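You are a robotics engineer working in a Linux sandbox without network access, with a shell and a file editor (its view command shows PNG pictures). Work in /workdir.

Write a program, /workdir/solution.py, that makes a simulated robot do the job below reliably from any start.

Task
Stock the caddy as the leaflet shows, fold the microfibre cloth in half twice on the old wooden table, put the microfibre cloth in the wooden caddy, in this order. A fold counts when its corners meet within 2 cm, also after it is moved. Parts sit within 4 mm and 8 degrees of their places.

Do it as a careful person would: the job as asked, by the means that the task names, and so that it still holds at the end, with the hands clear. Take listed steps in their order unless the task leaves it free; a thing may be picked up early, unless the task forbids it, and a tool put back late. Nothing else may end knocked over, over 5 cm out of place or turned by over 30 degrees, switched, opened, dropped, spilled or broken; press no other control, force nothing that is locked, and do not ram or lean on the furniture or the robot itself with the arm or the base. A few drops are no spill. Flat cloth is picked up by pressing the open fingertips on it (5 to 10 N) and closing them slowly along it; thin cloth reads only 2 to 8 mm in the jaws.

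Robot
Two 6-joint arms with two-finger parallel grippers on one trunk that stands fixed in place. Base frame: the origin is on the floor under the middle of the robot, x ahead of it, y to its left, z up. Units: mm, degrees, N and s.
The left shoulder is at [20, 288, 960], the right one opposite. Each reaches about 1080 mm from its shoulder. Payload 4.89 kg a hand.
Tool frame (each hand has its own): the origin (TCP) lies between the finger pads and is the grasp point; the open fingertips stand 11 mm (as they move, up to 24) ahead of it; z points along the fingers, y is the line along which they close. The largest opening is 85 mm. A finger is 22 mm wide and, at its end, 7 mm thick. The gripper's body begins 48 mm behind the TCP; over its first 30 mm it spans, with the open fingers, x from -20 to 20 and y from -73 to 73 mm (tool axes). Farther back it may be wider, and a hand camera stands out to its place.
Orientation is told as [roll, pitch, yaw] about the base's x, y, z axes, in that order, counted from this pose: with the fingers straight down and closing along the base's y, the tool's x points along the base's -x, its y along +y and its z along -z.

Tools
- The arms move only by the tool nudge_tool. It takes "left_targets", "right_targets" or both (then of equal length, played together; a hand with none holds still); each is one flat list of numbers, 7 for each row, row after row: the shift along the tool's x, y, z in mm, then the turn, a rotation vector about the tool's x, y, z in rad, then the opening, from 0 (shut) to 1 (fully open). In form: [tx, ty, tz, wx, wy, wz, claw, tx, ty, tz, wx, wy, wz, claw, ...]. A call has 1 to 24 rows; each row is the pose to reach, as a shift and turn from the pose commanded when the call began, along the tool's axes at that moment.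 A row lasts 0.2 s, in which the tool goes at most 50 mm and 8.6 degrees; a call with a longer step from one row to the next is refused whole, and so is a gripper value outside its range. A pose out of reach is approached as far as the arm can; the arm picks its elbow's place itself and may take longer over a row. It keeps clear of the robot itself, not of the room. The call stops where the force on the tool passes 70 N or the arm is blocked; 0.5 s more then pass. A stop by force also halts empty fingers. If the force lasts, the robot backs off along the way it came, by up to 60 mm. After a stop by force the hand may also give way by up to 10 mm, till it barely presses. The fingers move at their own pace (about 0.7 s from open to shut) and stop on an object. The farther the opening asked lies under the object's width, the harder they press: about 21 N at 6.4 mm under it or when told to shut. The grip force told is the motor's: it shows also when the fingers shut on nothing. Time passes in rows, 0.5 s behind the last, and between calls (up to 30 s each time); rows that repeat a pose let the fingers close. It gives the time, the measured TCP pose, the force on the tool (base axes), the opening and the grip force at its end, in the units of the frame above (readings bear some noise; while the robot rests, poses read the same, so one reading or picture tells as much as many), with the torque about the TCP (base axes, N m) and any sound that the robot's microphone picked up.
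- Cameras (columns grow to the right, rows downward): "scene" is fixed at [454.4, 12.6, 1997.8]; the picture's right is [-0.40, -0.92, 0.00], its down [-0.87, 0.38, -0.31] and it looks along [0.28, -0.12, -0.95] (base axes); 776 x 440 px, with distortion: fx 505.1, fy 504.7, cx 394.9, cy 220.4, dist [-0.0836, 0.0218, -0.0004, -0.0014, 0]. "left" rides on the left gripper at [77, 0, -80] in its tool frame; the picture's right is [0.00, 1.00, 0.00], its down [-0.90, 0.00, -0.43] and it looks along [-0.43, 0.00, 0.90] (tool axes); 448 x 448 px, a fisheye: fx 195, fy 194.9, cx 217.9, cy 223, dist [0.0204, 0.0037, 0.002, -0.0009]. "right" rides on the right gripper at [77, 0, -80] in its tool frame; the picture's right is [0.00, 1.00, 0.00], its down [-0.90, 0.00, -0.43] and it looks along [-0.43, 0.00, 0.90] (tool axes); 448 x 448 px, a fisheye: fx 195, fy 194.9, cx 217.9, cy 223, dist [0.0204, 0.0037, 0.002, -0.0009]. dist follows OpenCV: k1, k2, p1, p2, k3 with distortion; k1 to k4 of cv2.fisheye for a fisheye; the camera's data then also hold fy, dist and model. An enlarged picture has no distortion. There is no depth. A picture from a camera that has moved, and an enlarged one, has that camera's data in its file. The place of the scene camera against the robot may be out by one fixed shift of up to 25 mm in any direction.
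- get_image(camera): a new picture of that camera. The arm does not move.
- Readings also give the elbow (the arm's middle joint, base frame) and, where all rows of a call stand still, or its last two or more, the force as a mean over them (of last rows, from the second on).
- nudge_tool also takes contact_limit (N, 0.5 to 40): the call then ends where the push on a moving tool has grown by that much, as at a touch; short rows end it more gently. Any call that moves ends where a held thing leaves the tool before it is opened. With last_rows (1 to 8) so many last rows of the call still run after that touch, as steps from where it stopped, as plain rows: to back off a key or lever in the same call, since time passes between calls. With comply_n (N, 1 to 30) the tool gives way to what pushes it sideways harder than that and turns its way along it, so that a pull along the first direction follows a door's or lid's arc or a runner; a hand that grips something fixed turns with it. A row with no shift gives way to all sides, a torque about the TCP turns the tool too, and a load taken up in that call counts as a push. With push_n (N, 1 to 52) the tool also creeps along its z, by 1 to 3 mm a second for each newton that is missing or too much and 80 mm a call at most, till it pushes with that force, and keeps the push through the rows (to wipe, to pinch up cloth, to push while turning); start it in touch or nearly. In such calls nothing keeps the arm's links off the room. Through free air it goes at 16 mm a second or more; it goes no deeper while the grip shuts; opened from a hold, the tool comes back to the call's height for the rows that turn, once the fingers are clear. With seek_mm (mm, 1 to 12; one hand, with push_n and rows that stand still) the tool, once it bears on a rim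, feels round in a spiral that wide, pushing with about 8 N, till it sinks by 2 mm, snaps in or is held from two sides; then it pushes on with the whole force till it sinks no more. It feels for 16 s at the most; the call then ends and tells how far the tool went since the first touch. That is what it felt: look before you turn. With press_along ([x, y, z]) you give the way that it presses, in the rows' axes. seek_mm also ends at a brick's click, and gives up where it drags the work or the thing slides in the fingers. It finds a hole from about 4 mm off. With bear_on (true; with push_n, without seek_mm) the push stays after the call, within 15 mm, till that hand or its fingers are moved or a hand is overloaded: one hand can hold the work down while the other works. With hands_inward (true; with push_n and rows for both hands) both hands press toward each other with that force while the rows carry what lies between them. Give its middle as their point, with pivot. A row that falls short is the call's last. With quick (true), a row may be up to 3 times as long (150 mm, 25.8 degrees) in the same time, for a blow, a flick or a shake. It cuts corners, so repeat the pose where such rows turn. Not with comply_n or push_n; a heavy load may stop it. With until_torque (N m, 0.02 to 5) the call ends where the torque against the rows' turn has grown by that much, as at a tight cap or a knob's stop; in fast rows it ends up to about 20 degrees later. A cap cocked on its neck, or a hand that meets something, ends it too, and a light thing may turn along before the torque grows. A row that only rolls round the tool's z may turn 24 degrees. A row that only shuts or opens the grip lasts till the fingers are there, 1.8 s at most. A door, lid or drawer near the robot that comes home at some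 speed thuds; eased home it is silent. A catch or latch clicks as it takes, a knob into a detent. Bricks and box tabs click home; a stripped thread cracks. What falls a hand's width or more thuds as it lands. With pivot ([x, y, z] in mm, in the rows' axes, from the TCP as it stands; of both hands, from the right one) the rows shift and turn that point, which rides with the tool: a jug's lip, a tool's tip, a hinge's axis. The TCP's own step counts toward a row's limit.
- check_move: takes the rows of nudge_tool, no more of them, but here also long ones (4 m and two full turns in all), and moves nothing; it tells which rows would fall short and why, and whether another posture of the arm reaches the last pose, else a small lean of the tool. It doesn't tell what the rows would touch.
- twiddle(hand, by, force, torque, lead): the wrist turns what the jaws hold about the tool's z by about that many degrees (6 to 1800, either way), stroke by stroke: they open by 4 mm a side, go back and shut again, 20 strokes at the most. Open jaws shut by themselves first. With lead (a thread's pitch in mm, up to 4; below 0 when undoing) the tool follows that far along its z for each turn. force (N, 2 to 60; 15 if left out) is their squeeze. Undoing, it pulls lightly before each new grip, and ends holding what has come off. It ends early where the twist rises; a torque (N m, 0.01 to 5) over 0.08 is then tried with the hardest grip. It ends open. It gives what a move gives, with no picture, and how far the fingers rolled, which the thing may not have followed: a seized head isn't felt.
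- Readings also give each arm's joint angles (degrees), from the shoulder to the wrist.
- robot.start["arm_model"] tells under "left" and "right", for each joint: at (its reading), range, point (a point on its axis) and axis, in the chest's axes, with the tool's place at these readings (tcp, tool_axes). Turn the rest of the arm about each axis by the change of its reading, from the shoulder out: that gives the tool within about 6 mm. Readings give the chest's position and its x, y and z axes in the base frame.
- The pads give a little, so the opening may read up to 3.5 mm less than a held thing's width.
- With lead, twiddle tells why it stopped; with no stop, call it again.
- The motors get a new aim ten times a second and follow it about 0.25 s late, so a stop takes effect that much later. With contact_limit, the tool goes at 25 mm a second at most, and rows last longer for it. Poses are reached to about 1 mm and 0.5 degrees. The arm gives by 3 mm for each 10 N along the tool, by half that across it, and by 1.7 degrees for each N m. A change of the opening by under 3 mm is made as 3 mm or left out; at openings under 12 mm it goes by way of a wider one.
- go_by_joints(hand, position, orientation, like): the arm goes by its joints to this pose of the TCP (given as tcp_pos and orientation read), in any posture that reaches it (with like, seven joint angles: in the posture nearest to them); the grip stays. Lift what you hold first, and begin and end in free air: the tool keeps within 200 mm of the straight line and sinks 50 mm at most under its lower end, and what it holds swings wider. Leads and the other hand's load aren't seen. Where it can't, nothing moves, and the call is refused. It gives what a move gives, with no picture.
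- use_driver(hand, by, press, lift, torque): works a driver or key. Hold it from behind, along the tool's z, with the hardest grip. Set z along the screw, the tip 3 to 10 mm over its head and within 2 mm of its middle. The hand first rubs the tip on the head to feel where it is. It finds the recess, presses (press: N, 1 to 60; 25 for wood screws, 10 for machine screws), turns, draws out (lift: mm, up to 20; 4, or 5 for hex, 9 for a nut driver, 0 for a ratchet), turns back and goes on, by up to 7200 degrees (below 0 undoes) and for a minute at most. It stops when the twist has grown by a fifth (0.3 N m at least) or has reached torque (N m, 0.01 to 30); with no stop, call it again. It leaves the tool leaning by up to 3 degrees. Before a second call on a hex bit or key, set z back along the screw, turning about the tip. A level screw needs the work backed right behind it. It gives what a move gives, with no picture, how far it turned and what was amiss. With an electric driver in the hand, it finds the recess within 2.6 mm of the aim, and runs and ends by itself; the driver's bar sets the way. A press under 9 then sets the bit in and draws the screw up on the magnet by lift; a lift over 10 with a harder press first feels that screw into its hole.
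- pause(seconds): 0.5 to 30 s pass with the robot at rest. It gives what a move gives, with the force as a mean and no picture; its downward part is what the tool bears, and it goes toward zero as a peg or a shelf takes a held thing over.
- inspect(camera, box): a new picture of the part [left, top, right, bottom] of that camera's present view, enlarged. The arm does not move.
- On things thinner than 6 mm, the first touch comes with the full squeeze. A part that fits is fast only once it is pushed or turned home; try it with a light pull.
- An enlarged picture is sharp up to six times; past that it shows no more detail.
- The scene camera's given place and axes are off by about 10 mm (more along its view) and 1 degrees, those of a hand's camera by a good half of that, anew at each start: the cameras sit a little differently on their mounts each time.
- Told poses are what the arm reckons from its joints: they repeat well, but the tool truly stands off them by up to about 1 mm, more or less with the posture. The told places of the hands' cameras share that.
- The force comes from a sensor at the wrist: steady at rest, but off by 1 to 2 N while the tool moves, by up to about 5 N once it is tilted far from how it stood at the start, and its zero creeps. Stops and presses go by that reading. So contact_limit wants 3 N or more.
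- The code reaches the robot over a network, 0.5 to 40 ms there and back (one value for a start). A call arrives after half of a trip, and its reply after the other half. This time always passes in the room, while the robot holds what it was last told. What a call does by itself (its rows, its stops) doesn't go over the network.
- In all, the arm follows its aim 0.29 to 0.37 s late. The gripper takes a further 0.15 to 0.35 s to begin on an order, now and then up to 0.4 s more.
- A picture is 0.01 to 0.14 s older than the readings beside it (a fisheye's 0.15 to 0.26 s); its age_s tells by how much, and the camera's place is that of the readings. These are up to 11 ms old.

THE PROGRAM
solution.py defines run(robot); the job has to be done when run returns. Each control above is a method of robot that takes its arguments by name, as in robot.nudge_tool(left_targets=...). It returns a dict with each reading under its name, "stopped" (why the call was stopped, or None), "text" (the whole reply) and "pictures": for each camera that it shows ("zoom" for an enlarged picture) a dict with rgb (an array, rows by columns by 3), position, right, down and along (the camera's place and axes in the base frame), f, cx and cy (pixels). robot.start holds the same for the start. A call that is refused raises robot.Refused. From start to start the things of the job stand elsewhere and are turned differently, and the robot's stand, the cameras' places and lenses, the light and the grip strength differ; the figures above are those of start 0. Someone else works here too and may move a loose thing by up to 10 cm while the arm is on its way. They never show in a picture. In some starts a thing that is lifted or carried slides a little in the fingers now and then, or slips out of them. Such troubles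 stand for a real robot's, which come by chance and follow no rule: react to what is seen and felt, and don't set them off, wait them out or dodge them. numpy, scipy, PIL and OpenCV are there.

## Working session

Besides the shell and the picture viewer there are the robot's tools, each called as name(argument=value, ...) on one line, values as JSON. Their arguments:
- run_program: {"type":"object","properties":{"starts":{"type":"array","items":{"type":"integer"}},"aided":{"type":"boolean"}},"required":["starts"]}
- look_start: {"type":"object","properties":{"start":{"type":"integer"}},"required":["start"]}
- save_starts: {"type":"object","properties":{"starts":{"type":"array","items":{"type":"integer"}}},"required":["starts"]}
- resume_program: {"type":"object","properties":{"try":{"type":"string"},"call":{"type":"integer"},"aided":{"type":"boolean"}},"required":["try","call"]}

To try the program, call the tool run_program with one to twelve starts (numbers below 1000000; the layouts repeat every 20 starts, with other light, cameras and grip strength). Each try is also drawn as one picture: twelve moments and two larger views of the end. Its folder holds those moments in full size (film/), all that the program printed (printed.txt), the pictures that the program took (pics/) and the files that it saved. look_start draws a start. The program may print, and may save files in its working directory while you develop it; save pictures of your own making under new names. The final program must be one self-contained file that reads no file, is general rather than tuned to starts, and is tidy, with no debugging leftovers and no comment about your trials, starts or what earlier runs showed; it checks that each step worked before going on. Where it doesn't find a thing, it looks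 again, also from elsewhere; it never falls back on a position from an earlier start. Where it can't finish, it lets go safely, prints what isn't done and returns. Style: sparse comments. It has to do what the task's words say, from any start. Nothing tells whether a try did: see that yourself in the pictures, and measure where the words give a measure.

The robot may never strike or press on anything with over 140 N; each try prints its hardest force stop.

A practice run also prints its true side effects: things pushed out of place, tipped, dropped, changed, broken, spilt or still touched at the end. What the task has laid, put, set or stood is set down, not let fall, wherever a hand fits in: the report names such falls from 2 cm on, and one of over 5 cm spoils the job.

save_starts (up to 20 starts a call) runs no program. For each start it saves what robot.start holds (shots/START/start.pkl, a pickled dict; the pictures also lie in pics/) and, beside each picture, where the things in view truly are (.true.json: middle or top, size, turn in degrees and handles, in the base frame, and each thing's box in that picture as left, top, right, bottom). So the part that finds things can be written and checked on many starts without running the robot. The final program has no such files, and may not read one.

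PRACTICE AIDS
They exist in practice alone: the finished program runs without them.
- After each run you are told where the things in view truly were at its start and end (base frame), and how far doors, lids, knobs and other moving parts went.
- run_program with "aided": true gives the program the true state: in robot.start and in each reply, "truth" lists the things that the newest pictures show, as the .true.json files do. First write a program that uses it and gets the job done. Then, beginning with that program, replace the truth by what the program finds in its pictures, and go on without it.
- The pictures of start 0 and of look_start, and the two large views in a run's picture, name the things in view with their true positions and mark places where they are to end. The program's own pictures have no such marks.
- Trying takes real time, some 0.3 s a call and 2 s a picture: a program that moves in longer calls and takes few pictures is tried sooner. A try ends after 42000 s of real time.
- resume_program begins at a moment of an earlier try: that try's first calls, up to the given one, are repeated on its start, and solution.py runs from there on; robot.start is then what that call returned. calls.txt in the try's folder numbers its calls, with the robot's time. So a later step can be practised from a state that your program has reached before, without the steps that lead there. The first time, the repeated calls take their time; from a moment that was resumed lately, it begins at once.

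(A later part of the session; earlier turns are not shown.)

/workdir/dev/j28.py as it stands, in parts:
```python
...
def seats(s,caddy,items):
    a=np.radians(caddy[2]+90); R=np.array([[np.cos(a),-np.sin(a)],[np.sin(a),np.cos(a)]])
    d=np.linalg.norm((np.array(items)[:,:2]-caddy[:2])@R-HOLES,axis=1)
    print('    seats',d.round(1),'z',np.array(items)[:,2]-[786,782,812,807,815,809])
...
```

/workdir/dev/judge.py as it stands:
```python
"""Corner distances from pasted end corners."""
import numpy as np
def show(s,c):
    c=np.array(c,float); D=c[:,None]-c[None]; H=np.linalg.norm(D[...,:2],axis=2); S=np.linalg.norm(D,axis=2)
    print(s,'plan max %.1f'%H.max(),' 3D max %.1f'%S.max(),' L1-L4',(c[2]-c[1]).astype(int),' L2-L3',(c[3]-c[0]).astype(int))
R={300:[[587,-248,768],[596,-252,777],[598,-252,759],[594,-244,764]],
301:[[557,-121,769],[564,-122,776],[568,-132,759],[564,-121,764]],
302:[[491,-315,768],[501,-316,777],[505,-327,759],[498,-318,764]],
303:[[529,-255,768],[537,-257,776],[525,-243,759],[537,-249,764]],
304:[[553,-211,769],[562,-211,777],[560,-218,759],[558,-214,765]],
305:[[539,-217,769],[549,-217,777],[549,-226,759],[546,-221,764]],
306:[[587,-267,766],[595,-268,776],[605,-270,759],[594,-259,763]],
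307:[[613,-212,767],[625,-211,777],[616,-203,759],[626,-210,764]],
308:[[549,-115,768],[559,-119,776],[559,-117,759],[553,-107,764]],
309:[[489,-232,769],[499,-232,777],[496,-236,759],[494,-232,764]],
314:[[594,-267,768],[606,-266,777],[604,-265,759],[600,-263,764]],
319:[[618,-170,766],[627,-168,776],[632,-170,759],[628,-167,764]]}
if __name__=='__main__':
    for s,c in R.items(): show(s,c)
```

run_program(starts=[360,361,362,363,364,365,366,367,368,369,374,379])

```text
start 360: the program ran to its end; ended at 439 s after 195 calls; force stops 0; side effects: none; picture: runs/040_start360/film.png
truly, at the start (base frame, mm): wooden caddy middle [730.0, -178.0, 765.0], turned -90.0 degrees; orange screw jar middle [574.0, -337.0, 780.0], turned 13.0 degrees; green grease tub middle [591.0, -418.0, 776.0], turned -176.0 degrees; blue cleaner can middle [662.0, -322.0, 806.0], turned -71.0 degrees; yellow oil bottle middle [955.0, -360.0, 801.0], turned -166.0 degrees; small black torch middle [817.0, -436.0, 809.0], turned 41.0 degrees; red round brush middle [727.0, -393.0, 803.0], turned -77.0 degrees; microfibre cloth middle [700.0, 125.0, 753.0], its own corners [[553.0, 310.0, 754.0], [519.0, -11.0, 753.0], [839.0, -53.0, 754.0], [874.0, 269.0, 753.0]], 100% lying open; old wooden table top [890.0, 150.0, 750.0], turned -90.0 degrees; wooden caddy top [676.0, -177.0, 756.0], turned -90.0 degrees
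truly, at the end (base frame, mm): wooden caddy middle [730.0, -178.0, 765.0], turned -90.0 degrees; orange screw jar middle [849.0, -237.0, 786.0], turned 13.0 degrees; green grease tub middle [854.0, -121.0, 782.0], turned -173.0 degrees; blue cleaner can middle [806.0, -179.0, 812.0], turned -78.0 degrees; yellow oil bottle middle [799.0, -255.0, 807.0], turned -173.0 degrees; small black torch middle [867.0, -178.0, 815.0], turned 41.0 degrees; red round brush middle [799.0, -103.0, 809.0], turned -150.0 degrees; microfibre cloth middle [676.0, -172.0, 768.0], its own corners [[586.0, -251.0, 767.0], [598.0, -249.0, 776.0], [599.0, -243.0, 759.0], [595.0, -248.0, 764.0]], 27% lying open; old wooden table top [890.0, 150.0, 750.0], turned -90.0 degrees; wooden caddy top [676.0, -177.0, 756.0], turned -90.0 degrees; vice jaw middle [490.0, 630.0, 820.0], slid to 0.0 (shut 0.0, open 80.0); vice screw bar middle [415.0, 630.0, 796.0], turned to 0.0 degrees (shut 0.0, open 200.0)
truly, parts that move: vice jaw slides from 0 (shut) to 80 (open) mm: 0 at the start, 0 to 0 on the way, 0 at the end; vice screw bar turns from 0 (shut) to 200 (open) degrees: 0 at the start, 0 to 0 on the way, 0 at the end
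Done: the caddy is stocked, and the cloth lies in it, folded twice.

start 361: the program ran to its end; ended at 400 s after 187 calls; force stops 0; side effects: none; picture: runs/040_start361/film.png
truly, at the start (base frame, mm): wooden caddy middle [698.0, -45.0, 765.0], turned -90.0 degrees; orange screw jar middle [534.0, -260.0, 780.0], turned -48.0 degrees; green grease tub middle [734.0, -195.0, 776.0], turned 138.0 degrees; blue cleaner can middle [920.0, -193.0, 806.0], turned 117.0 degrees; yellow oil bottle middle [842.0, -247.0, 801.0], turned -49.0 degrees; small black torch middle [916.0, -115.0, 809.0], turned 91.0 degrees; red round brush middle [605.0, -225.0, 803.0], turned -70.0 degrees; microfibre cloth middle [760.0, 253.0, 753.0], its own corners [[575.0, 400.0, 754.0], [613.0, 79.0, 753.0], [934.0, 111.0, 754.0], [896.0, 432.0, 753.0]], 100% lying open; old wooden table top [890.0, 300.0, 750.0], turned -90.0 degrees; wooden caddy top [643.0, -45.0, 756.0], turned -90.0 degrees
truly, at the end (base frame, mm): wooden caddy middle [698.0, -45.0, 765.0], turned -90.0 degrees; orange screw jar middle [818.0, -103.0, 786.0], turned -49.0 degrees; green grease tub middle [820.0, 13.0, 782.0], turned 138.0 degrees; blue cleaner can middle [774.0, -45.0, 812.0], turned 132.0 degrees; yellow oil bottle middle [766.0, -121.0, 807.0], turned -86.0 degrees; small black torch middle [835.0, -45.0, 815.0], turned 84.0 degrees; red round brush middle [767.0, 32.0, 809.0], turned -138.0 degrees; microfibre cloth middle [648.0, -39.0, 768.0], its own corners [[567.0, -120.0, 768.0], [578.0, -124.0, 777.0], [562.0, -111.0, 759.0], [575.0, -114.0, 764.0]], 27% lying open; old wooden table top [890.0, 300.0, 750.0], turned -90.0 degrees; wooden caddy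 top [643.0, -45.0, 756.0], turned -90.0 degrees; vice jaw middle [490.0, 780.0, 820.0], slid to 0.0 (shut 0.0, open 80.0); vice screw bar middle [415.0, 780.0, 796.0], turned to 0.0 degrees (shut 0.0, open 200.0)
truly, parts that move: vice jaw slides from 0 (shut) to 80 (open) mm: 0 at the start, 0 to 0 on the way, 0 at the end; vice screw bar turns from 0 (shut) to 200 (open) degrees: 0 at the start, 0 to 0 on the way, 0 at the end
Done: the caddy is stocked, and the cloth lies in it, folded twice.

start 362: the program ran to its end; ended at 428 s after 194 calls; force stops 0; side effects: none; picture: runs/040_start362/film.png
truly, at the start (base frame, mm): wooden caddy middle [631.0, -246.0, 765.0], turned -91.0 degrees; orange screw jar middle [488.0, -464.0, 780.0], turned 3.0 degrees; green grease tub middle [612.0, -403.0, 776.0], turned -90.0 degrees; blue cleaner can middle [855.0, -442.0, 806.0], turned 109.0 degrees; yellow oil bottle middle [487.0, -388.0, 801.0], turned 18.0 degrees; small black torch middle [702.0, -410.0, 809.0], turned 39.0 degrees; red round brush middle [553.0, -385.0, 803.0], turned -89.0 degrees; microfibre cloth middle [661.0, 97.0, 753.0], its own corners [[479.0, 248.0, 754.0], [510.0, -73.0, 753.0], [832.0, -49.0, 754.0], [801.0, 273.0, 753.0]], 100% lying open; old wooden table top [840.0, 100.0, 750.0], turned -90.0 degrees; wooden caddy top [576.0, -245.0, 756.0], turned -91.0 degrees
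truly, at the end (base frame, mm): wooden caddy middle [631.0, -246.0, 765.0], turned -91.0 degrees; orange screw jar middle [749.0, -306.0, 786.0], turned -4.0 degrees; green grease tub middle [755.0, -191.0, 782.0], turned -89.0 degrees; blue cleaner can middle [708.0, -248.0, 812.0], turned 110.0 degrees; yellow oil bottle middle [698.0, -323.0, 807.0], turned -80.0 degrees; small black torch middle [769.0, -248.0, 815.0], turned 39.0 degrees; red round brush middle [701.0, -170.0, 809.0], turned -179.0 degrees; microfibre cloth middle [576.0, -237.0, 768.0], its own corners [[489.0, -316.0, 767.0], [499.0, -321.0, 778.0], [501.0, -314.0, 759.0], [498.0, -308.0, 764.0]], 27% lying open; old wooden table top [840.0, 100.0, 750.0], turned -90.0 degrees; wooden caddy top [576.0, -245.0, 756.0], turned -91.0 degrees; vice jaw middle [440.0, 580.0, 820.0], slid to 0.0 (shut 0.0, open 80.0); vice screw bar middle [365.0, 580.0, 796.0], turned to 0.0 degrees (shut 0.0, open 200.0); leaflet middle [1005.0, -156.0, 883.0], turned -101.0 degrees
truly, parts that move: vice jaw slides from 0 (shut) to 80 (open) mm: 0 at the start, 0 to 0 on the way, 0 at the end; vice screw bar turns from 0 (shut) to 200 (open) degrees: 0 at the start, 0 to 0 on the way, 0 at the end
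Done: the caddy is stocked, and the cloth lies in it, folded twice.

start 363: the program ran to its end; ended at 437 s after 193 calls; force stops 0; side effects: none; picture: runs/040_start363/film.png
truly, at the start (base frame, mm): wooden caddy middle [668.0, -184.0, 765.0], turned -92.0 degrees; orange screw jar middle [842.0, -378.0, 780.0], turned -126.0 degrees; green grease tub middle [531.0, -407.0, 776.0], turned -71.0 degrees; blue cleaner can middle [654.0, -363.0, 806.0], turned -85.0 degrees; yellow oil bottle middle [725.0, -339.0, 801.0], turned 103.0 degrees; small black torch middle [462.0, -405.0, 809.0], turned -10.0 degrees; red round brush middle [686.0, -415.0, 803.0], turned -128.0 degrees; microfibre cloth middle [697.0, 112.0, 753.0], its own corners [[503.0, 248.0, 754.0], [561.0, -70.0, 753.0], [879.0, -19.0, 754.0], [822.0, 299.0, 753.0]], 100% lying open; old wooden table top [840.0, 150.0, 750.0], turned -90.0 degrees; wooden caddy top [614.0, -182.0, 756.0], turned -92.0 degrees; tumbler middle [750.0, 500.0, 796.0], turned -90.0 degrees
truly, at the end (base frame, mm): wooden caddy middle [667.0, -184.0, 765.0], turned -93.0 degrees; orange screw jar middle [784.0, -247.0, 786.0], turned -126.0 degrees; green grease tub middle [791.0, -133.0, 782.0], turned -72.0 degrees; blue cleaner can middle [743.0, -188.0, 812.0], turned -85.0 degrees; yellow oil bottle middle [732.0, -264.0, 807.0], turned 21.0 degrees; small black torch middle [804.0, -190.0, 815.0], turned -11.0 degrees; red round brush middle [739.0, -112.0, 809.0], turned 149.0 degrees; microfibre cloth middle [608.0, -178.0, 768.0], its own corners [[523.0, -255.0, 769.0], [534.0, -255.0, 777.0], [532.0, -258.0, 759.0], [530.0, -255.0, 764.0]], 27% lying open;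 old wooden table top [840.0, 150.0, 750.0], turned -90.0 degrees; wooden caddy top [613.0, -182.0, 756.0], turned -93.0 degrees; vice jaw middle [440.0, 630.0, 820.0], slid to 0.0 (shut 0.0, open 80.0); vice screw bar middle [365.0, 630.0, 796.0], turned to 0.0 degrees (shut 0.0, open 200.0); leaflet middle [1000.0, -1.0, 883.0], turned -100.0 degrees; tumbler middle [750.0, 500.0, 796.0], turned -90.0 degrees
truly, parts that move: vice jaw slides from 0 (shut) to 80 (open) mm: 0 at the start, 0 to 0 on the way, 0 at the end; vice screw bar turns from 0 (shut) to 200 (open) degrees: 0 at the start, 0 to 0 on the way, 0 at the end
Done: the caddy is stocked, and the cloth lies in it, folded twice.

start 364: the program ran to its end; ended at 405 s after 187 calls; force stops 0; side effects: none; picture: runs/040_start364/film.png
truly, at the start (base frame, mm): wooden caddy middle [690.0, -135.0, 765.0], turned -87.0 degrees; orange screw jar middle [495.0, -327.0, 780.0], turned 145.0 degrees; green grease tub middle [587.0, -296.0, 776.0], turned -70.0 degrees; blue cleaner can middle [974.0, -210.0, 806.0], turned -67.0 degrees; yellow oil bottle middle [783.0, -374.0, 801.0], turned -39.0 degrees; small black torch middle [868.0, -293.0, 809.0], turned 1.0 degrees; red round brush middle [705.0, -288.0, 803.0], turned -92.0 degrees; microfibre cloth middle [668.0, 205.0, 753.0], its own corners [[465.0, 327.0, 754.0], [546.0, 14.0, 753.0], [860.0, 88.0, 754.0], [779.0, 401.0, 753.0]], 100% lying open; old wooden table top [840.0, 200.0, 750.0], turned -90.0 degrees; wooden caddy top [636.0, -138.0, 756.0], turned -87.0 degrees
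truly, at the end (base frame, mm): wooden caddy middle [690.0, -135.0, 765.0], turned -87.0 degrees; orange screw jar middle [813.0, -187.0, 786.0], turned 145.0 degrees; green grease tub middle [809.0, -71.0, 782.0], turned -70.0 degrees; blue cleaner can middle [765.0, -131.0, 812.0], turned -59.0 degrees; yellow oil bottle middle [762.0, -208.0, 807.0], turned -76.0 degrees; small black torch middle [829.0, -128.0, 815.0], turned 1.0 degrees; red round brush middle [755.0, -57.0, 809.0], turned -167.0 degrees; microfibre cloth middle [638.0, -133.0, 768.0], its own corners [[557.0, -215.0, 769.0], [568.0, -214.0, 777.0], [563.0, -211.0, 759.0], [562.0, -214.0, 764.0]], 26% lying open; old wooden table top [840.0, 200.0, 750.0], turned -90.0 degrees; wooden caddy top [636.0, -138.0, 756.0], turned -87.0 degrees; vice jaw middle [440.0, 680.0, 820.0], slid to 0.0 (shut 0.0, open 80.0); vice screw bar middle [365.0, 680.0, 796.0], turned to 0.0 degrees (shut 0.0, open 200.0); tumbler middle [750.0, 550.0, 796.0], turned -90.0 degrees
truly, parts that move: vice jaw slides from 0 (shut) to 80 (open) mm: 0 at the start, 0 to 0 on the way, 0 at the end; vice screw bar turns from 0 (shut) to 200 (open) degrees: 0 at the start, 0 to 0 on the way, 0 at the end
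Done: the caddy is stocked, and the cloth lies in it, folded twice.

start 365: the program ran to its end; ended at 450 s after 195 calls; force stops 0; side effects: none; picture: runs/040_start365/film.png
truly, at the start (base frame, mm): wooden caddy middle [678.0, -143.0, 765.0], turned -90.0 degrees; orange screw jar middle [522.0, -328.0, 780.0], turned 2.0 degrees; green grease tub middle [644.0, -310.0, 776.0], turned -93.0 degrees; blue cleaner can middle [912.0, -334.0, 806.0], turned 153.0 degrees; yellow oil bottle middle [834.0, -379.0, 801.0], turned -28.0 degrees; small black torch middle [756.0, -325.0, 809.0], turned -168.0 degrees; red round brush middle [729.0, -376.0, 803.0], turned -82.0 degrees; microfibre cloth middle [680.0, 223.0, 753.0], its own corners [[509.0, 386.0, 754.0], [518.0, 63.0, 753.0], [841.0, 66.0, 754.0], [832.0, 389.0, 753.0]], 100% lying open; old wooden table top [840.0, 200.0, 750.0], turned -90.0 degrees; wooden caddy top [624.0, -143.0, 756.0], turned -90.0 degrees
truly, at the end (base frame, mm): wooden caddy middle [679.0, -143.0, 765.0], turned -90.0 degrees; orange screw jar middle [800.0, -200.0, 786.0], turned 2.0 degrees; green grease tub middle [801.0, -84.0, 782.0], turned -93.0 degrees; blue cleaner can middle [755.0, -142.0, 812.0], turned 145.0 degrees; yellow oil bottle middle [748.0, -219.0, 807.0], turned 2.0 degrees; small black torch middle [816.0, -141.0, 815.0], turned -168.0 degrees; red round brush middle [748.0, -66.0, 809.0], turned -158.0 degrees; microfibre cloth middle [625.0, -136.0, 768.0], its own corners [[545.0, -216.0, 768.0], [554.0, -221.0, 776.0], [541.0, -211.0, 759.0], [553.0, -211.0, 764.0]], 27% lying open; old wooden table top [840.0, 200.0, 750.0], turned -90.0 degrees; wooden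 caddy top [624.0, -143.0, 756.0], turned -90.0 degrees; vice jaw middle [440.0, 680.0, 820.0], slid to 0.0 (shut 0.0, open 80.0); vice screw bar middle [365.0, 680.0, 796.0], turned to 0.0 degrees (shut 0.0, open 200.0); tumbler middle [750.0, 550.0, 796.0], turned -90.0 degrees
truly, parts that move: vice jaw slides from 0 (shut) to 80 (open) mm: 0 at the start, 0 to 0 on the way, 0 at the end; vice screw bar turns from 0 (shut) to 200 (open) degrees: 0 at the start, 0 to 0 on the way, 0 at the end
Done: the caddy is stocked, and the cloth lies in it, folded twice.

start 366: the program ran to its end; ended at 664 s after 326 calls; force stops 0; side effects: none; picture: runs/040_start366/film.png
truly, at the start (base frame, mm): wooden caddy middle [722.0, -184.0, 765.0], turned -87.0 degrees; orange screw jar middle [534.0, -348.0, 780.0], turned 60.0 degrees; green grease tub middle [743.0, -342.0, 776.0], turned -72.0 degrees; blue cleaner can middle [561.0, -428.0, 806.0], turned -101.0 degrees; yellow oil bottle middle [938.0, -328.0, 801.0], turned 58.0 degrees; small black torch middle [796.0, -415.0, 809.0], turned -5.0 degrees; red round brush middle [677.0, -394.0, 803.0], turned -95.0 degrees; microfibre cloth middle [721.0, 116.0, 753.0], its own corners [[570.0, 298.0, 754.0], [543.0, -24.0, 753.0], [863.0, -59.0, 754.0], [892.0, 264.0, 753.0]], 100% lying open; old wooden table top [890.0, 150.0, 750.0], turned -90.0 degrees; wooden caddy top [668.0, -186.0, 756.0], turned -87.0 degrees
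truly, at the end (base frame, mm): wooden caddy middle [726.0, -178.0, 765.0], turned -90.0 degrees; orange screw jar middle [846.0, -236.0, 786.0], turned 57.0 degrees; green grease tub middle [848.0, -120.0, 782.0], turned -73.0 degrees; blue cleaner can middle [803.0, -178.0, 812.0], turned -88.0 degrees; yellow oil bottle middle [796.0, -254.0, 807.0], turned 10.0 degrees; small black torch middle [864.0, -177.0, 815.0], turned 2.0 degrees; red round brush middle [794.0, -102.0, 809.0], turned 127.0 degrees; microfibre cloth middle [673.0, -171.0, 768.0], its own corners [[586.0, -252.0, 768.0], [598.0, -251.0, 777.0], [596.0, -244.0, 759.0], [594.0, -246.0, 764.0]], 26% lying open; old wooden table top [890.0, 150.0, 750.0], turned -90.0 degrees; wooden caddy top [672.0, -178.0, 756.0], turned -90.0 degrees; vice jaw middle [490.0, 630.0, 820.0], slid to 0.0 (shut 0.0, open 80.0); vice screw bar middle [415.0, 630.0, 796.0], turned to 0.0 degrees (shut 0.0, open 200.0); leaflet middle [1054.0, -37.0, 883.0], turned -92.0 degrees
truly, parts that move: vice jaw slides from 0 (shut) to 80 (open) mm: 0 at the start, 0 to 0 on the way, 0 at the end; vice screw bar turns from 0 (shut) to 200 (open) degrees: 0 at the start, 0 to 0 on the way, 0 at the end
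Done: the caddy is stocked, and the cloth lies in it, folded twice.

start 367: the program ran to its end; ended at 447 s after 200 calls; force stops 0; side effects: none; picture: runs/040_start367/film.png
truly, at the start (base frame, mm): wooden caddy middle [748.0, -131.0, 765.0], turned -89.0 degrees; orange screw jar middle [688.0, -296.0, 780.0], turned 10.0 degrees; green grease tub middle [828.0, -351.0, 776.0], turned 2.0 degrees; blue cleaner can middle [762.0, -304.0, 806.0], turned -98.0 degrees; yellow oil bottle middle [910.0, -367.0, 801.0], turned -10.0 degrees; small black torch middle [855.0, -276.0, 809.0], turned -133.0 degrees; red round brush middle [769.0, -367.0, 803.0], turned -93.0 degrees; microfibre cloth middle [753.0, 187.0, 753.0], its own corners [[569.0, 336.0, 754.0], [604.0, 15.0, 753.0], [926.0, 43.0, 754.0], [891.0, 365.0, 753.0]], 100% lying open; old wooden table top [940.0, 200.0, 750.0], turned -90.0 degrees; wooden caddy top [694.0, -132.0, 756.0], turned -89.0 degrees
truly, at the end (base frame, mm): wooden caddy middle [749.0, -130.0, 765.0], turned -89.0 degrees; orange screw jar middle [870.0, -187.0, 786.0], turned 26.0 degrees; green grease tub middle [871.0, -70.0, 782.0], turned 25.0 degrees; blue cleaner can middle [826.0, -128.0, 812.0], turned -114.0 degrees; yellow oil bottle middle [821.0, -205.0, 807.0], turned 5.0 degrees; small black torch middle [887.0, -126.0, 815.0], turned -35.0 degrees; red round brush middle [816.0, -53.0, 809.0], turned -108.0 degrees; microfibre cloth middle [690.0, -129.0, 768.0], its own corners [[606.0, -208.0, 769.0], [618.0, -210.0, 777.0], [608.0, -205.0, 759.0], [615.0, -205.0, 765.0]], 26% lying open; old wooden table top [940.0, 200.0, 750.0], turned -90.0 degrees; wooden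 caddy top [695.0, -132.0, 756.0], turned -89.0 degrees; vice jaw middle [540.0, 680.0, 820.0], slid to 0.0 (shut 0.0, open 80.0); vice screw bar middle [465.0, 680.0, 796.0], turned to 0.0 degrees (shut 0.0, open 200.0); leaflet middle [1087.0, -85.0, 883.0], turned -97.0 degrees
truly, parts that move: vice jaw slides from 0 (shut) to 80 (open) mm: 0 at the start, 0 to 0 on the way, 0 at the end; vice screw bar turns from 0 (shut) to 200 (open) degrees: 0 at the start, 0 to 0 on the way, 0 at the end
Done: the caddy is stocked, and the cloth lies in it, folded twice.

start 368: the program ran to its end; ended at 408 s after 189 calls; force stops 0; side effects: none; picture: runs/040_start368/film.png
truly, at the start (base frame, mm): wooden caddy middle [687.0, -43.0, 765.0], turned -90.0 degrees; orange screw jar middle [584.0, -208.0, 780.0], turned 5.0 degrees; green grease tub middle [775.0, -261.0, 776.0], turned -66.0 degrees; blue cleaner can middle [899.0, -132.0, 806.0], turned -12.0 degrees; yellow oil bottle middle [995.0, -226.0, 801.0], turned -85.0 degrees; small black torch middle [900.0, -206.0, 809.0], turned -12.0 degrees; red round brush middle [700.0, -234.0, 803.0], turned -113.0 degrees; microfibre cloth middle [721.0, 296.0, 753.0], its own corners [[572.0, 480.0, 754.0], [540.0, 158.0, 753.0], [860.0, 119.0, 754.0], [893.0, 441.0, 753.0]], 100% lying open; old wooden table top [890.0, 300.0, 750.0], turned -90.0 degrees; wooden caddy top [633.0, -42.0, 756.0], turned -90.0 degrees
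truly, at the end (base frame, mm): wooden caddy middle [688.0, -42.0, 765.0], turned -90.0 degrees; orange screw jar middle [807.0, -100.0, 786.0], turned 7.0 degrees; green grease tub middle [809.0, 16.0, 782.0], turned -65.0 degrees; blue cleaner can middle [763.0, -43.0, 812.0], turned -11.0 degrees; yellow oil bottle middle [755.0, -118.0, 807.0], turned -123.0 degrees; small black torch middle [824.0, -42.0, 815.0], turned -12.0 degrees; red round brush middle [757.0, 34.0, 809.0], turned -173.0 degrees; microfibre cloth middle [635.0, -38.0, 768.0], its own corners [[547.0, -113.0, 767.0], [557.0, -115.0, 776.0], [563.0, -120.0, 759.0], [554.0, -113.0, 763.0]], 27% lying open; old wooden table top [890.0, 300.0, 750.0], turned -90.0 degrees; wooden caddy top [633.0, -42.0, 756.0], turned -90.0 degrees; vice jaw middle [490.0, 780.0, 820.0], slid to 0.0 (shut 0.0, open 80.0); vice screw bar middle [415.0, 780.0, 796.0], turned to 0.0 degrees (shut 0.0, open 200.0)
truly, parts that move: vice jaw slides from 0 (shut) to 80 (open) mm: 0 at the start, 0 to 0 on the way, 0 at the end; vice screw bar turns from 0 (shut) to 200 (open) degrees: 0 at the start, 0 to 0 on the way, 0 at the end
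Done: the caddy is stocked, and the cloth lies in it, folded twice.

start 369: the program ran to its end; ended at 412 s after 189 calls; force stops 0; side effects: none; picture: runs/040_start369/film.png
truly, at the start (base frame, mm): wooden caddy middle [632.0, -158.0, 765.0], turned -90.0 degrees; orange screw jar middle [568.0, -312.0, 780.0], turned -98.0 degrees; green grease tub middle [712.0, -386.0, 776.0], turned 70.0 degrees; blue cleaner can middle [868.0, -179.0, 806.0], turned 130.0 degrees; yellow oil bottle middle [847.0, -265.0, 801.0], turned -93.0 degrees; small black torch middle [488.0, -312.0, 809.0], turned 94.0 degrees; red round brush middle [657.0, -316.0, 803.0], turned -118.0 degrees; microfibre cloth middle [659.0, 183.0, 753.0], its own corners [[518.0, 373.0, 754.0], [473.0, 52.0, 753.0], [792.0, 1.0, 754.0], [837.0, 321.0, 753.0]], 100% lying open; old wooden table top [840.0, 200.0, 750.0], turned -90.0 degrees; wooden caddy top [578.0, -157.0, 756.0], turned -90.0 degrees
truly, at the end (base frame, mm): wooden caddy middle [632.0, -157.0, 765.0], turned -90.0 degrees; orange screw jar middle [751.0, -214.0, 786.0], turned -98.0 degrees; green grease tub middle [754.0, -98.0, 782.0], turned 70.0 degrees; blue cleaner can middle [708.0, -156.0, 812.0], turned 145.0 degrees; yellow oil bottle middle [700.0, -232.0, 807.0], turned -131.0 degrees; small black torch middle [770.0, -155.0, 815.0], turned 94.0 degrees; red round brush middle [701.0, -81.0, 809.0], turned 167.0 degrees; microfibre cloth middle [576.0, -150.0, 768.0], its own corners [[489.0, -226.0, 768.0], [498.0, -230.0, 776.0], [501.0, -231.0, 759.0], [494.0, -219.0, 763.0]], 27% lying open; old wooden table top [840.0, 200.0, 750.0], turned -90.0 degrees; wooden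 caddy top [578.0, -157.0, 756.0], turned -90.0 degrees; vice jaw middle [440.0, 680.0, 820.0], slid to 0.0 (shut 0.0, open 80.0); vice screw bar middle [365.0, 680.0, 796.0], turned to 0.0 degrees (shut 0.0, open 200.0); tumbler middle [750.0, 550.0, 796.0], turned -90.0 degrees
truly, parts that move: vice jaw slides from 0 (shut) to 80 (open) mm: 0 at the start, 0 to 0 on the way, 0 at the end; vice screw bar turns from 0 (shut) to 200 (open) degrees: 0 at the start, 0 to 0 on the way, 0 at the end
Done: the caddy is stocked, and the cloth lies in it, folded twice.

start 374: the program ran to its end; ended at 466 s after 222 calls; force stops 0; side effects: none; picture: runs/040_start374/film.png
truly, at the start (base frame, mm): wooden caddy middle [731.0, -183.0, 765.0], turned -88.0 degrees; orange screw jar middle [677.0, -357.0, 780.0], turned 96.0 degrees; green grease tub middle [588.0, -339.0, 776.0], turned -100.0 degrees; blue cleaner can middle [584.0, -440.0, 806.0], turned -61.0 degrees; yellow oil bottle middle [835.0, -401.0, 801.0], turned -178.0 degrees; small black torch middle [1026.0, -310.0, 809.0], turned 103.0 degrees; red round brush middle [744.0, -370.0, 803.0], turned -79.0 degrees; microfibre cloth middle [796.0, 116.0, 753.0], its own corners [[600.0, 249.0, 754.0], [663.0, -68.0, 753.0], [981.0, -12.0, 754.0], [918.0, 305.0, 753.0]], 100% lying open; old wooden table top [940.0, 150.0, 750.0], turned -90.0 degrees; wooden caddy top [677.0, -185.0, 756.0], turned -88.0 degrees
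truly, at the end (base frame, mm): wooden caddy middle [736.0, -175.0, 765.0], turned -90.0 degrees; orange screw jar middle [855.0, -232.0, 786.0], turned 93.0 degrees; green grease tub middle [858.0, -118.0, 782.0], turned -104.0 degrees; blue cleaner can middle [813.0, -175.0, 812.0], turned -67.0 degrees; yellow oil bottle middle [805.0, -251.0, 807.0], turned 171.0 degrees; small black torch middle [875.0, -175.0, 815.0], turned 106.0 degrees; red round brush middle [806.0, -99.0, 809.0], turned 63.0 degrees; microfibre cloth middle [796.0, 116.0, 753.0], its own corners [[600.0, 249.0, 754.0], [663.0, -68.0, 753.0], [981.0, -12.0, 754.0], [918.0, 305.0, 753.0]], 100% lying open; old wooden table top [940.0, 150.0, 750.0], turned -90.0 degrees; wooden caddy top [682.0, -174.0, 756.0], turned -90.0 degrees; vice jaw middle [540.0, 630.0, 820.0], slid to 0.0 (shut 0.0, open 80.0); vice screw bar middle [465.0, 630.0, 796.0], turned to 0.0 degrees (shut 0.0, open 200.0); leaflet middle [1132.0, 9.0, 883.0], turned -106.0 degrees
truly, parts that move: vice jaw slides from 0 (shut) to 80 (open) mm: 0 at the start, 0 to 0 on the way, 0 at the end; vice screw bar turns from 0 (shut) to 200 (open) degrees: 0 at the start, 0 to 0 on the way, 0 at the end
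Stopped at the first fold: the cloth is nowhere to be seen whole. Not done: the first fold, the second fold, putting the cloth in the caddy

start 379: the program ran to its end; ended at 448 s after 200 calls; force stops 0; side effects: none; picture: runs/040_start379/film.png
truly, at the start (base frame, mm): wooden caddy middle [762.0, -96.0, 765.0], turned -91.0 degrees; orange screw jar middle [629.0, -278.0, 780.0], turned -50.0 degrees; green grease tub middle [830.0, -306.0, 776.0], turned -79.0 degrees; blue cleaner can middle [987.0, -277.0, 806.0], turned 95.0 degrees; yellow oil bottle middle [896.0, -319.0, 801.0], turned -89.0 degrees; small black torch middle [913.0, -247.0, 809.0], turned -14.0 degrees; red round brush middle [756.0, -321.0, 803.0], turned -90.0 degrees; microfibre cloth middle [772.0, 272.0, 753.0], its own corners [[642.0, 469.0, 754.0], [579.0, 152.0, 753.0], [895.0, 83.0, 754.0], [958.0, 400.0, 753.0]], 100% lying open; old wooden table top [940.0, 250.0, 750.0], turned -90.0 degrees; wooden caddy top [707.0, -95.0, 756.0], turned -91.0 degrees
truly, at the end (base frame, mm): wooden caddy middle [762.0, -96.0, 765.0], turned -91.0 degrees; orange screw jar middle [881.0, -155.0, 786.0], turned -64.0 degrees; green grease tub middle [886.0, -40.0, 782.0], turned -86.0 degrees; blue cleaner can middle [839.0, -98.0, 812.0], turned 97.0 degrees; yellow oil bottle middle [828.0, -173.0, 807.0], turned -172.0 degrees; small black torch middle [899.0, -97.0, 815.0], turned -22.0 degrees; red round brush middle [833.0, -21.0, 809.0], turned -170.0 degrees; microfibre cloth middle [705.0, -90.0, 768.0], its own corners [[616.0, -167.0, 767.0], [627.0, -171.0, 776.0], [630.0, -169.0, 759.0], [626.0, -161.0, 764.0]], 27% lying open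; old wooden table top [940.0, 250.0, 750.0], turned -90.0 degrees; wooden caddy top [708.0, -94.0, 756.0], turned -91.0 degrees; vice jaw middle [540.0, 730.0, 820.0], slid to 0.0 (shut 0.0, open 80.0); vice screw bar middle [465.0, 730.0, 796.0], turned to 0.0 degrees (shut 0.0, open 200.0); leaflet middle [1104.0, 36.0, 883.0], turned -76.0 degrees
truly, parts that move: vice jaw slides from 0 (shut) to 80 (open) mm: 0 at the start, 0 to 0 on the way, 0 at the end; vice screw bar turns from 0 (shut) to 200 (open) degrees: 0 at the start, 0 to 0 on the way, 0 at the end
Done: the caddy is stocked, and the cloth lies in it, folded twice.
```

```bash
cd /workdir && cat > dev/j40.py <<'E'
import numpy as np
exec(open('/workdir/dev/j28.py').read().split("\nR={")[0])
R={360:([730,-178,-90],[[849,-237,786],[854,-121,782],[806,-179,812],[799,-255,807],[867,-178,815],[799,-103,809]],[[586,-251,767],[598,-249,776],[599,-243,759],[595,-248,764]]),
361:([698,-45,-90],[[818,-103,786],[820,13,782],[774,-45,812],[766,-121,807],[835,-45,815],[767,32,809]],[[567,-120,768],[578,-124,777],[562,-111,759],[575,-114,764]]),
362:([631,-246,-91],[[749,-306,786],[755,-191,782],[708,-248,812],[698,-323,807],[769,-248,815],[701,-170,809]],[[489,-316,767],[499,-321,778],[501,-314,759],[498,-308,764]]),
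363:([667,-184,-93],[[784,-247,786],[791,-133,782],[743,-188,812],[732,-264,807],[804,-190,815],[739,-112,809]],[[523,-255,769],[534,-255,777],[532,-258,759],[530,-255,764]]),
364:([690,-135,-87],[[813,-187,786],[809,-71,782],[765,-131,812],[762,-208,807],[829,-128,815],[755,-57,809]],[[557,-215,769],[568,-214,777],[563,-211,759],[562,-214,764]]),
365:([679,-143,-90],[[800,-200,786],[801,-84,782],[755,-142,812],[748,-219,807],[816,-141,815],[748,-66,809]],[[545,-216,768],[554,-221,776],[541,-211,759],[553,-211,764]]),
366:([726,-178,-90],[[846,-236,786],[848,-120,782],[803,-178,812],[796,-254,807],[864,-177,815],[794,-102,809]],[[586,-252,768],[598,-251,777],[596,-244,759],[594,-246,764]]),
367:([749,-130,-89],[[870,-187,786],[871,-70,782],[826,-128,812],[821,-205,807],[887,-126,815],[816,-53,809]],[[606,-208,769],[618,-210,777],[608,-205,759],[615,-205,765]]),
368:([688,-42,-90],[[807,-100,786],[809,16,782],[763,-43,812],[755,-118,807],[824,-42,815],[757,34,809]],[[547,-113,767],[557,-115,776],[563,-120,759],[554,-113,763]]),
369:([632,-157,-90],[[751,-214,786],[754,-98,782],[708,-156,812],[700,-232,807],[770,-155,815],[701,-81,809]],[[489,-226,768],[498,-230,776],[501,-231,759],[494,-219,763]]),
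379:([762,-96,-91],[[881,-155,786],[886,-40,782],[839,-98,812],[828,-173,807],[899,-97,815],[833,-21,809]],[[616,-167,767],[627,-171,776],[630,-169,759],[626,-161,764]])}
if __name__=='__main__':
    for s,(c,i,k) in R.items(): show(s,k); seats(s,np.array(c,float),i)
E
python dev/j40.py; ls runs/040_start374/pics | grep png | tail -14; cat dev/scene.py
```

```text
360 plan max 15.3  3D max 18.1  L1-L4 [  1   6 -17]  L2-L3 [ 9  3 -3]
    seats [1.4 2.2 1.  1.  1.4 1. ] z [0 0 0 0 0 0]
361 plan max 20.6  3D max 27.4  L1-L4 [-16  13 -18]  L2-L3 [ 8  6 -4]
    seats [0.  0.  0.  1.  1.4 1. ] z [0 0 0 0 0 0]
362 plan max 13.0  3D max 20.3  L1-L4 [  2   7 -19]  L2-L3 [ 9  8 -3]
    seats [1.  1.3 1.2 0.7 0.6 1.3] z [0 0 0 0 0 0]
363 plan max 11.0  3D max 18.4  L1-L4 [ -2  -3 -18]  L2-L3 [ 7  0 -5]
    seats [1.2 1.  0.1 0.5 0.9 0.9] z [0 0 0 0 0 0]
364 plan max 11.0  3D max 18.9  L1-L4 [ -5   3 -18]  L2-L3 [ 5  1 -5]
    seats [0.4 0.4 0.9 1.1 1.7 1.5] z [0 0 0 0 0 0]
365 plan max 16.4  3D max 23.6  L1-L4 [-13  10 -17]  L2-L3 [ 8  5 -4]
    seats [1.4 1.  1.  0.  1.4 1. ] z [0 0 0 0 0 0]
366 plan max 12.8  3D max 19.4  L1-L4 [ -2   7 -18]  L2-L3 [ 8  6 -4]
    seats [0. 0. 1. 1. 0. 1.] z [0 0 0 0 0 0]
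367 plan max 12.2  3D max 21.2  L1-L4 [-10   5 -18]  L2-L3 [ 9  3 -4]
    seats [1.1 1.  1.2 1.7 0.6 0.7] z [0 0 0 0 0 0]
368 plan max 17.5  3D max 19.2  L1-L4 [  6  -5 -17]  L2-L3 [ 7  0 -4]
    seats [1.  1.  1.4 2.  2.2 0. ] z [0 0 0 0 0 0]
369 plan max 13.9  3D max 17.5  L1-L4 [  3  -1 -17]  L2-L3 [ 5  7 -5]
    seats [1.4 1.  1.  1.4 1.  0. ] z [0 0 0 0 0 0]
379 plan max 14.1  3D max 17.4  L1-L4 [  3   2 -17]  L2-L3 [10  6 -3]
    seats [1.1 1.  1.2 1.7 1.1 0.7] z [0 0 0 0 0 0]
221_right.png
223_right.png
225_right.png
232_right.png
233_zoom.png
235_right.png
236_zoom.png
243_right.png
245_right.png
247_right.png
249_right.png
251_right.png
253_right.png
256_right.png


class Caddy:
    def __init__(self, pose):
        self.pose = np.array(pose, float)
        self.top, self.frame = caddy_frame(self.pose)

    def point(self, x, y, z):
        return at(self.top + self.frame @ [x, y, 0], z)

    def seated(self, kind):
        return Thing(kind, self.point(*kind.hole[:2], FLOOR))

    def ground(self, P):
        """The height of the wood under the points, with the holes taken as closed."""
        x, y = np.moveaxis((P - self.top) @ self.frame, -1, 0)[:2]
        within = (x > -154) & (x < 45) & (np.abs(y) < 97)
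        return np.where(within, FLOOR, np.where((np.abs(x) < 160) & (np.abs(y) < 103), RIM, TABLE))

    def blocks(self, eye, P, grow=0.0):
        hit = np.zeros(P.shape[:-1], bool)
        for z in (RIM - 1, RIM - 9, RIM - 17):
            t = (eye[2] - z) / np.maximum(eye[2] - P[..., 2:], 1)
            hit |= (P[..., 2] < z - grow) & (self.ground(eye + t * (P - eye)) > z)
        return hit

    def cloud(self):
        P = caddy_edges(())[0]
        P = np.vstack([P, P - 13 * UP, grid(np.arange(50, 160, 9), np.arange(-99, 100, 9), [0]).reshape(-1, 3)])
        return at(self.top, RIM) + P @ self.frame.T


def page(across, up):
    """Points of the leaflet's front page, from the middle of its footprint."""
    across, up = np.broadcast_arrays(np.asarray(across, float), np.asarray(up, float))
    return np.stack([96 * up - 88, 210 * across, 265 * up], -1).reshape(-1, 3)


def find_leaflet(views, near):
    """The middle and the turn of the leaflet that stands behind the caddy, and a rating."""
    t = np.linspace(0, 1, 9)
    inner = np.vstack([page(1.9 * t - 0.95, 0.03), page(-0.965, 0.8 * t), page(0.965, 0.8 * t)])
    outer = np.vstack([page(1.9 * t - 0.95, 0.0) - [14, 0, 0], page(-1.07, 0.8 * t), page(1.07, 0.8 * t)])
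    feet = near + grid(np.arange(220, 560, 8), np.arange(-160, 480, 8), [0]).reshape(-1, 3)
    best = -1.0, None, None
    for yaw in range(-27, 28, 3):
        total, count = np.zeros((2, len(feet)))
        for view in views:
            A, B = (feet[:, None] + P @ turn(yaw).T for P in (inner, outer))
            seen = view.sees(A[:, 1::3]).repeat(3, 1)
            a, b = (view.flat(view.tint('pale'), P) for P in (A, B))
            total += (seen * view.shows('white', A) * np.tanh((a - b) / 0.08)).sum(1)
            count += seen.sum(1)
        rating = total / (count + 15)
        if rating.max() > best[0]:
            best = rating.max(), feet[rating.argmax()], yaw
    return best[1], best[2], best[0]


def leaflet_cloud(foot, yaw):
    front = page(*np.meshgrid(np.linspace(-1.02, 1.02, 36), np.linspace(0, 1, 24))) - [5, 0, 0]
    return foot + np.vstack([front, front[np.abs(front[:, 1]) > 205] * [-1, 1, 1]]) @ turn(yaw).T


def find_edge(views, caddy):
    """The x of the table's near edge, and a rating."""
    xs = np.arange(caddy.top[0] - 420, caddy.top[0] - 140)
    G = grid(xs, caddy.top[1] + np.arange(-160, 480, 8), [TABLE])[:, :, 0]
    total, count = np.zeros((2, len(xs)))
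    for view in views:
        seen = view.sees(G, [caddy])
        near, far = (sum(view.flat(view.tone[..., 0], G + [s * d, 0, 0]) for d in (2, 5, 9)) / 3 for s in (-1, 1))
        total += (seen * np.tanh((far - near) / 2)).sum(1)
        count += seen.sum(1)
    rating = gaussian_filter1d(total / (count + 20), 2)
    return float(xs[rating.argmax()]), rating.max()


def find_cloth(view, near, things):
    """The cloth's outline, and the share of it that is in plain view."""
    steps = np.arange(-330, 331)
    G = grid(near[0] + steps, near[1] + steps, [TABLE + 8])[:, :, 0]
    blue = view.flat(view.tone[..., 2] - view.tone[..., 0], G)
    seen = cv2.resize(view.sees(G[::4, ::4], things).astype('u1'), blue.shape, interpolation=cv2.INTER_NEAREST)
    sure = (view.flat(view.tint('blue'), G) > 0.7) & (seen > 0)
    if sure.sum() < 3000:
        return None, 0.0
    mask = view.flat(cv2.dilate(view.tint('blue'), np.ones((5, 5))), G) > 0.8
    mask &= blue > 0.3 * np.median(blue[sure]) - 0.3
    mask = cv2.morphologyEx(mask.astype('u1') * seen, cv2.MORPH_OPEN, np.ones((5, 5), 'u1'))
    contours = [c[:, 0] for c in cv2.findContours(mask, cv2.RETR_EXTERNAL, cv2.CHAIN_APPROX_NONE)[0]
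                if cv2.contourArea(c) > 3000]
    if not contours:
        return None, 0.0
    j, i = max(contours, key=lambda c: cv2.contourArea(c) * np.exp(-np.linalg.norm(c.mean(0) - 330) / 150)).T
    return G[i, j], cv2.erode(seen, np.ones((9, 9), 'u1'), borderValue=0)[i, j].mean()


class Patch:
    """A four-cornered piece of cloth. corners: near left, near right, far right, far left."""

    def __init__(self, outline):
        points = outline[:, :2].astype('f4')
        yaw = (cv2.minAreaRect(points)[2] + 45) % 90 - 45
        ways = np.array([[-1, 1, 0], [-1, -1, 0], [1, -1, 0], [1, 1, 0]]) @ turn(yaw).T
        reach = outline @ ways.T
        self.corners = nl, nr, fr, fl = np.array([outline[r > r.max() - 2.5].mean(0) for r in reach.T])
        self.outline, self.middle = outline, self.corners.mean(0)
        self.yaw = heading(fr + fl - nr - nl)
        self.frame = turn(self.yaw)
        self.sides = np.linalg.norm(self.corners - np.roll(self.corners, -1, 0), axis=1)
        self.size = np.array([self.sides[1::2].mean(), self.sides[::2].mean()])
        self.area = cv2.contourArea(points)
```

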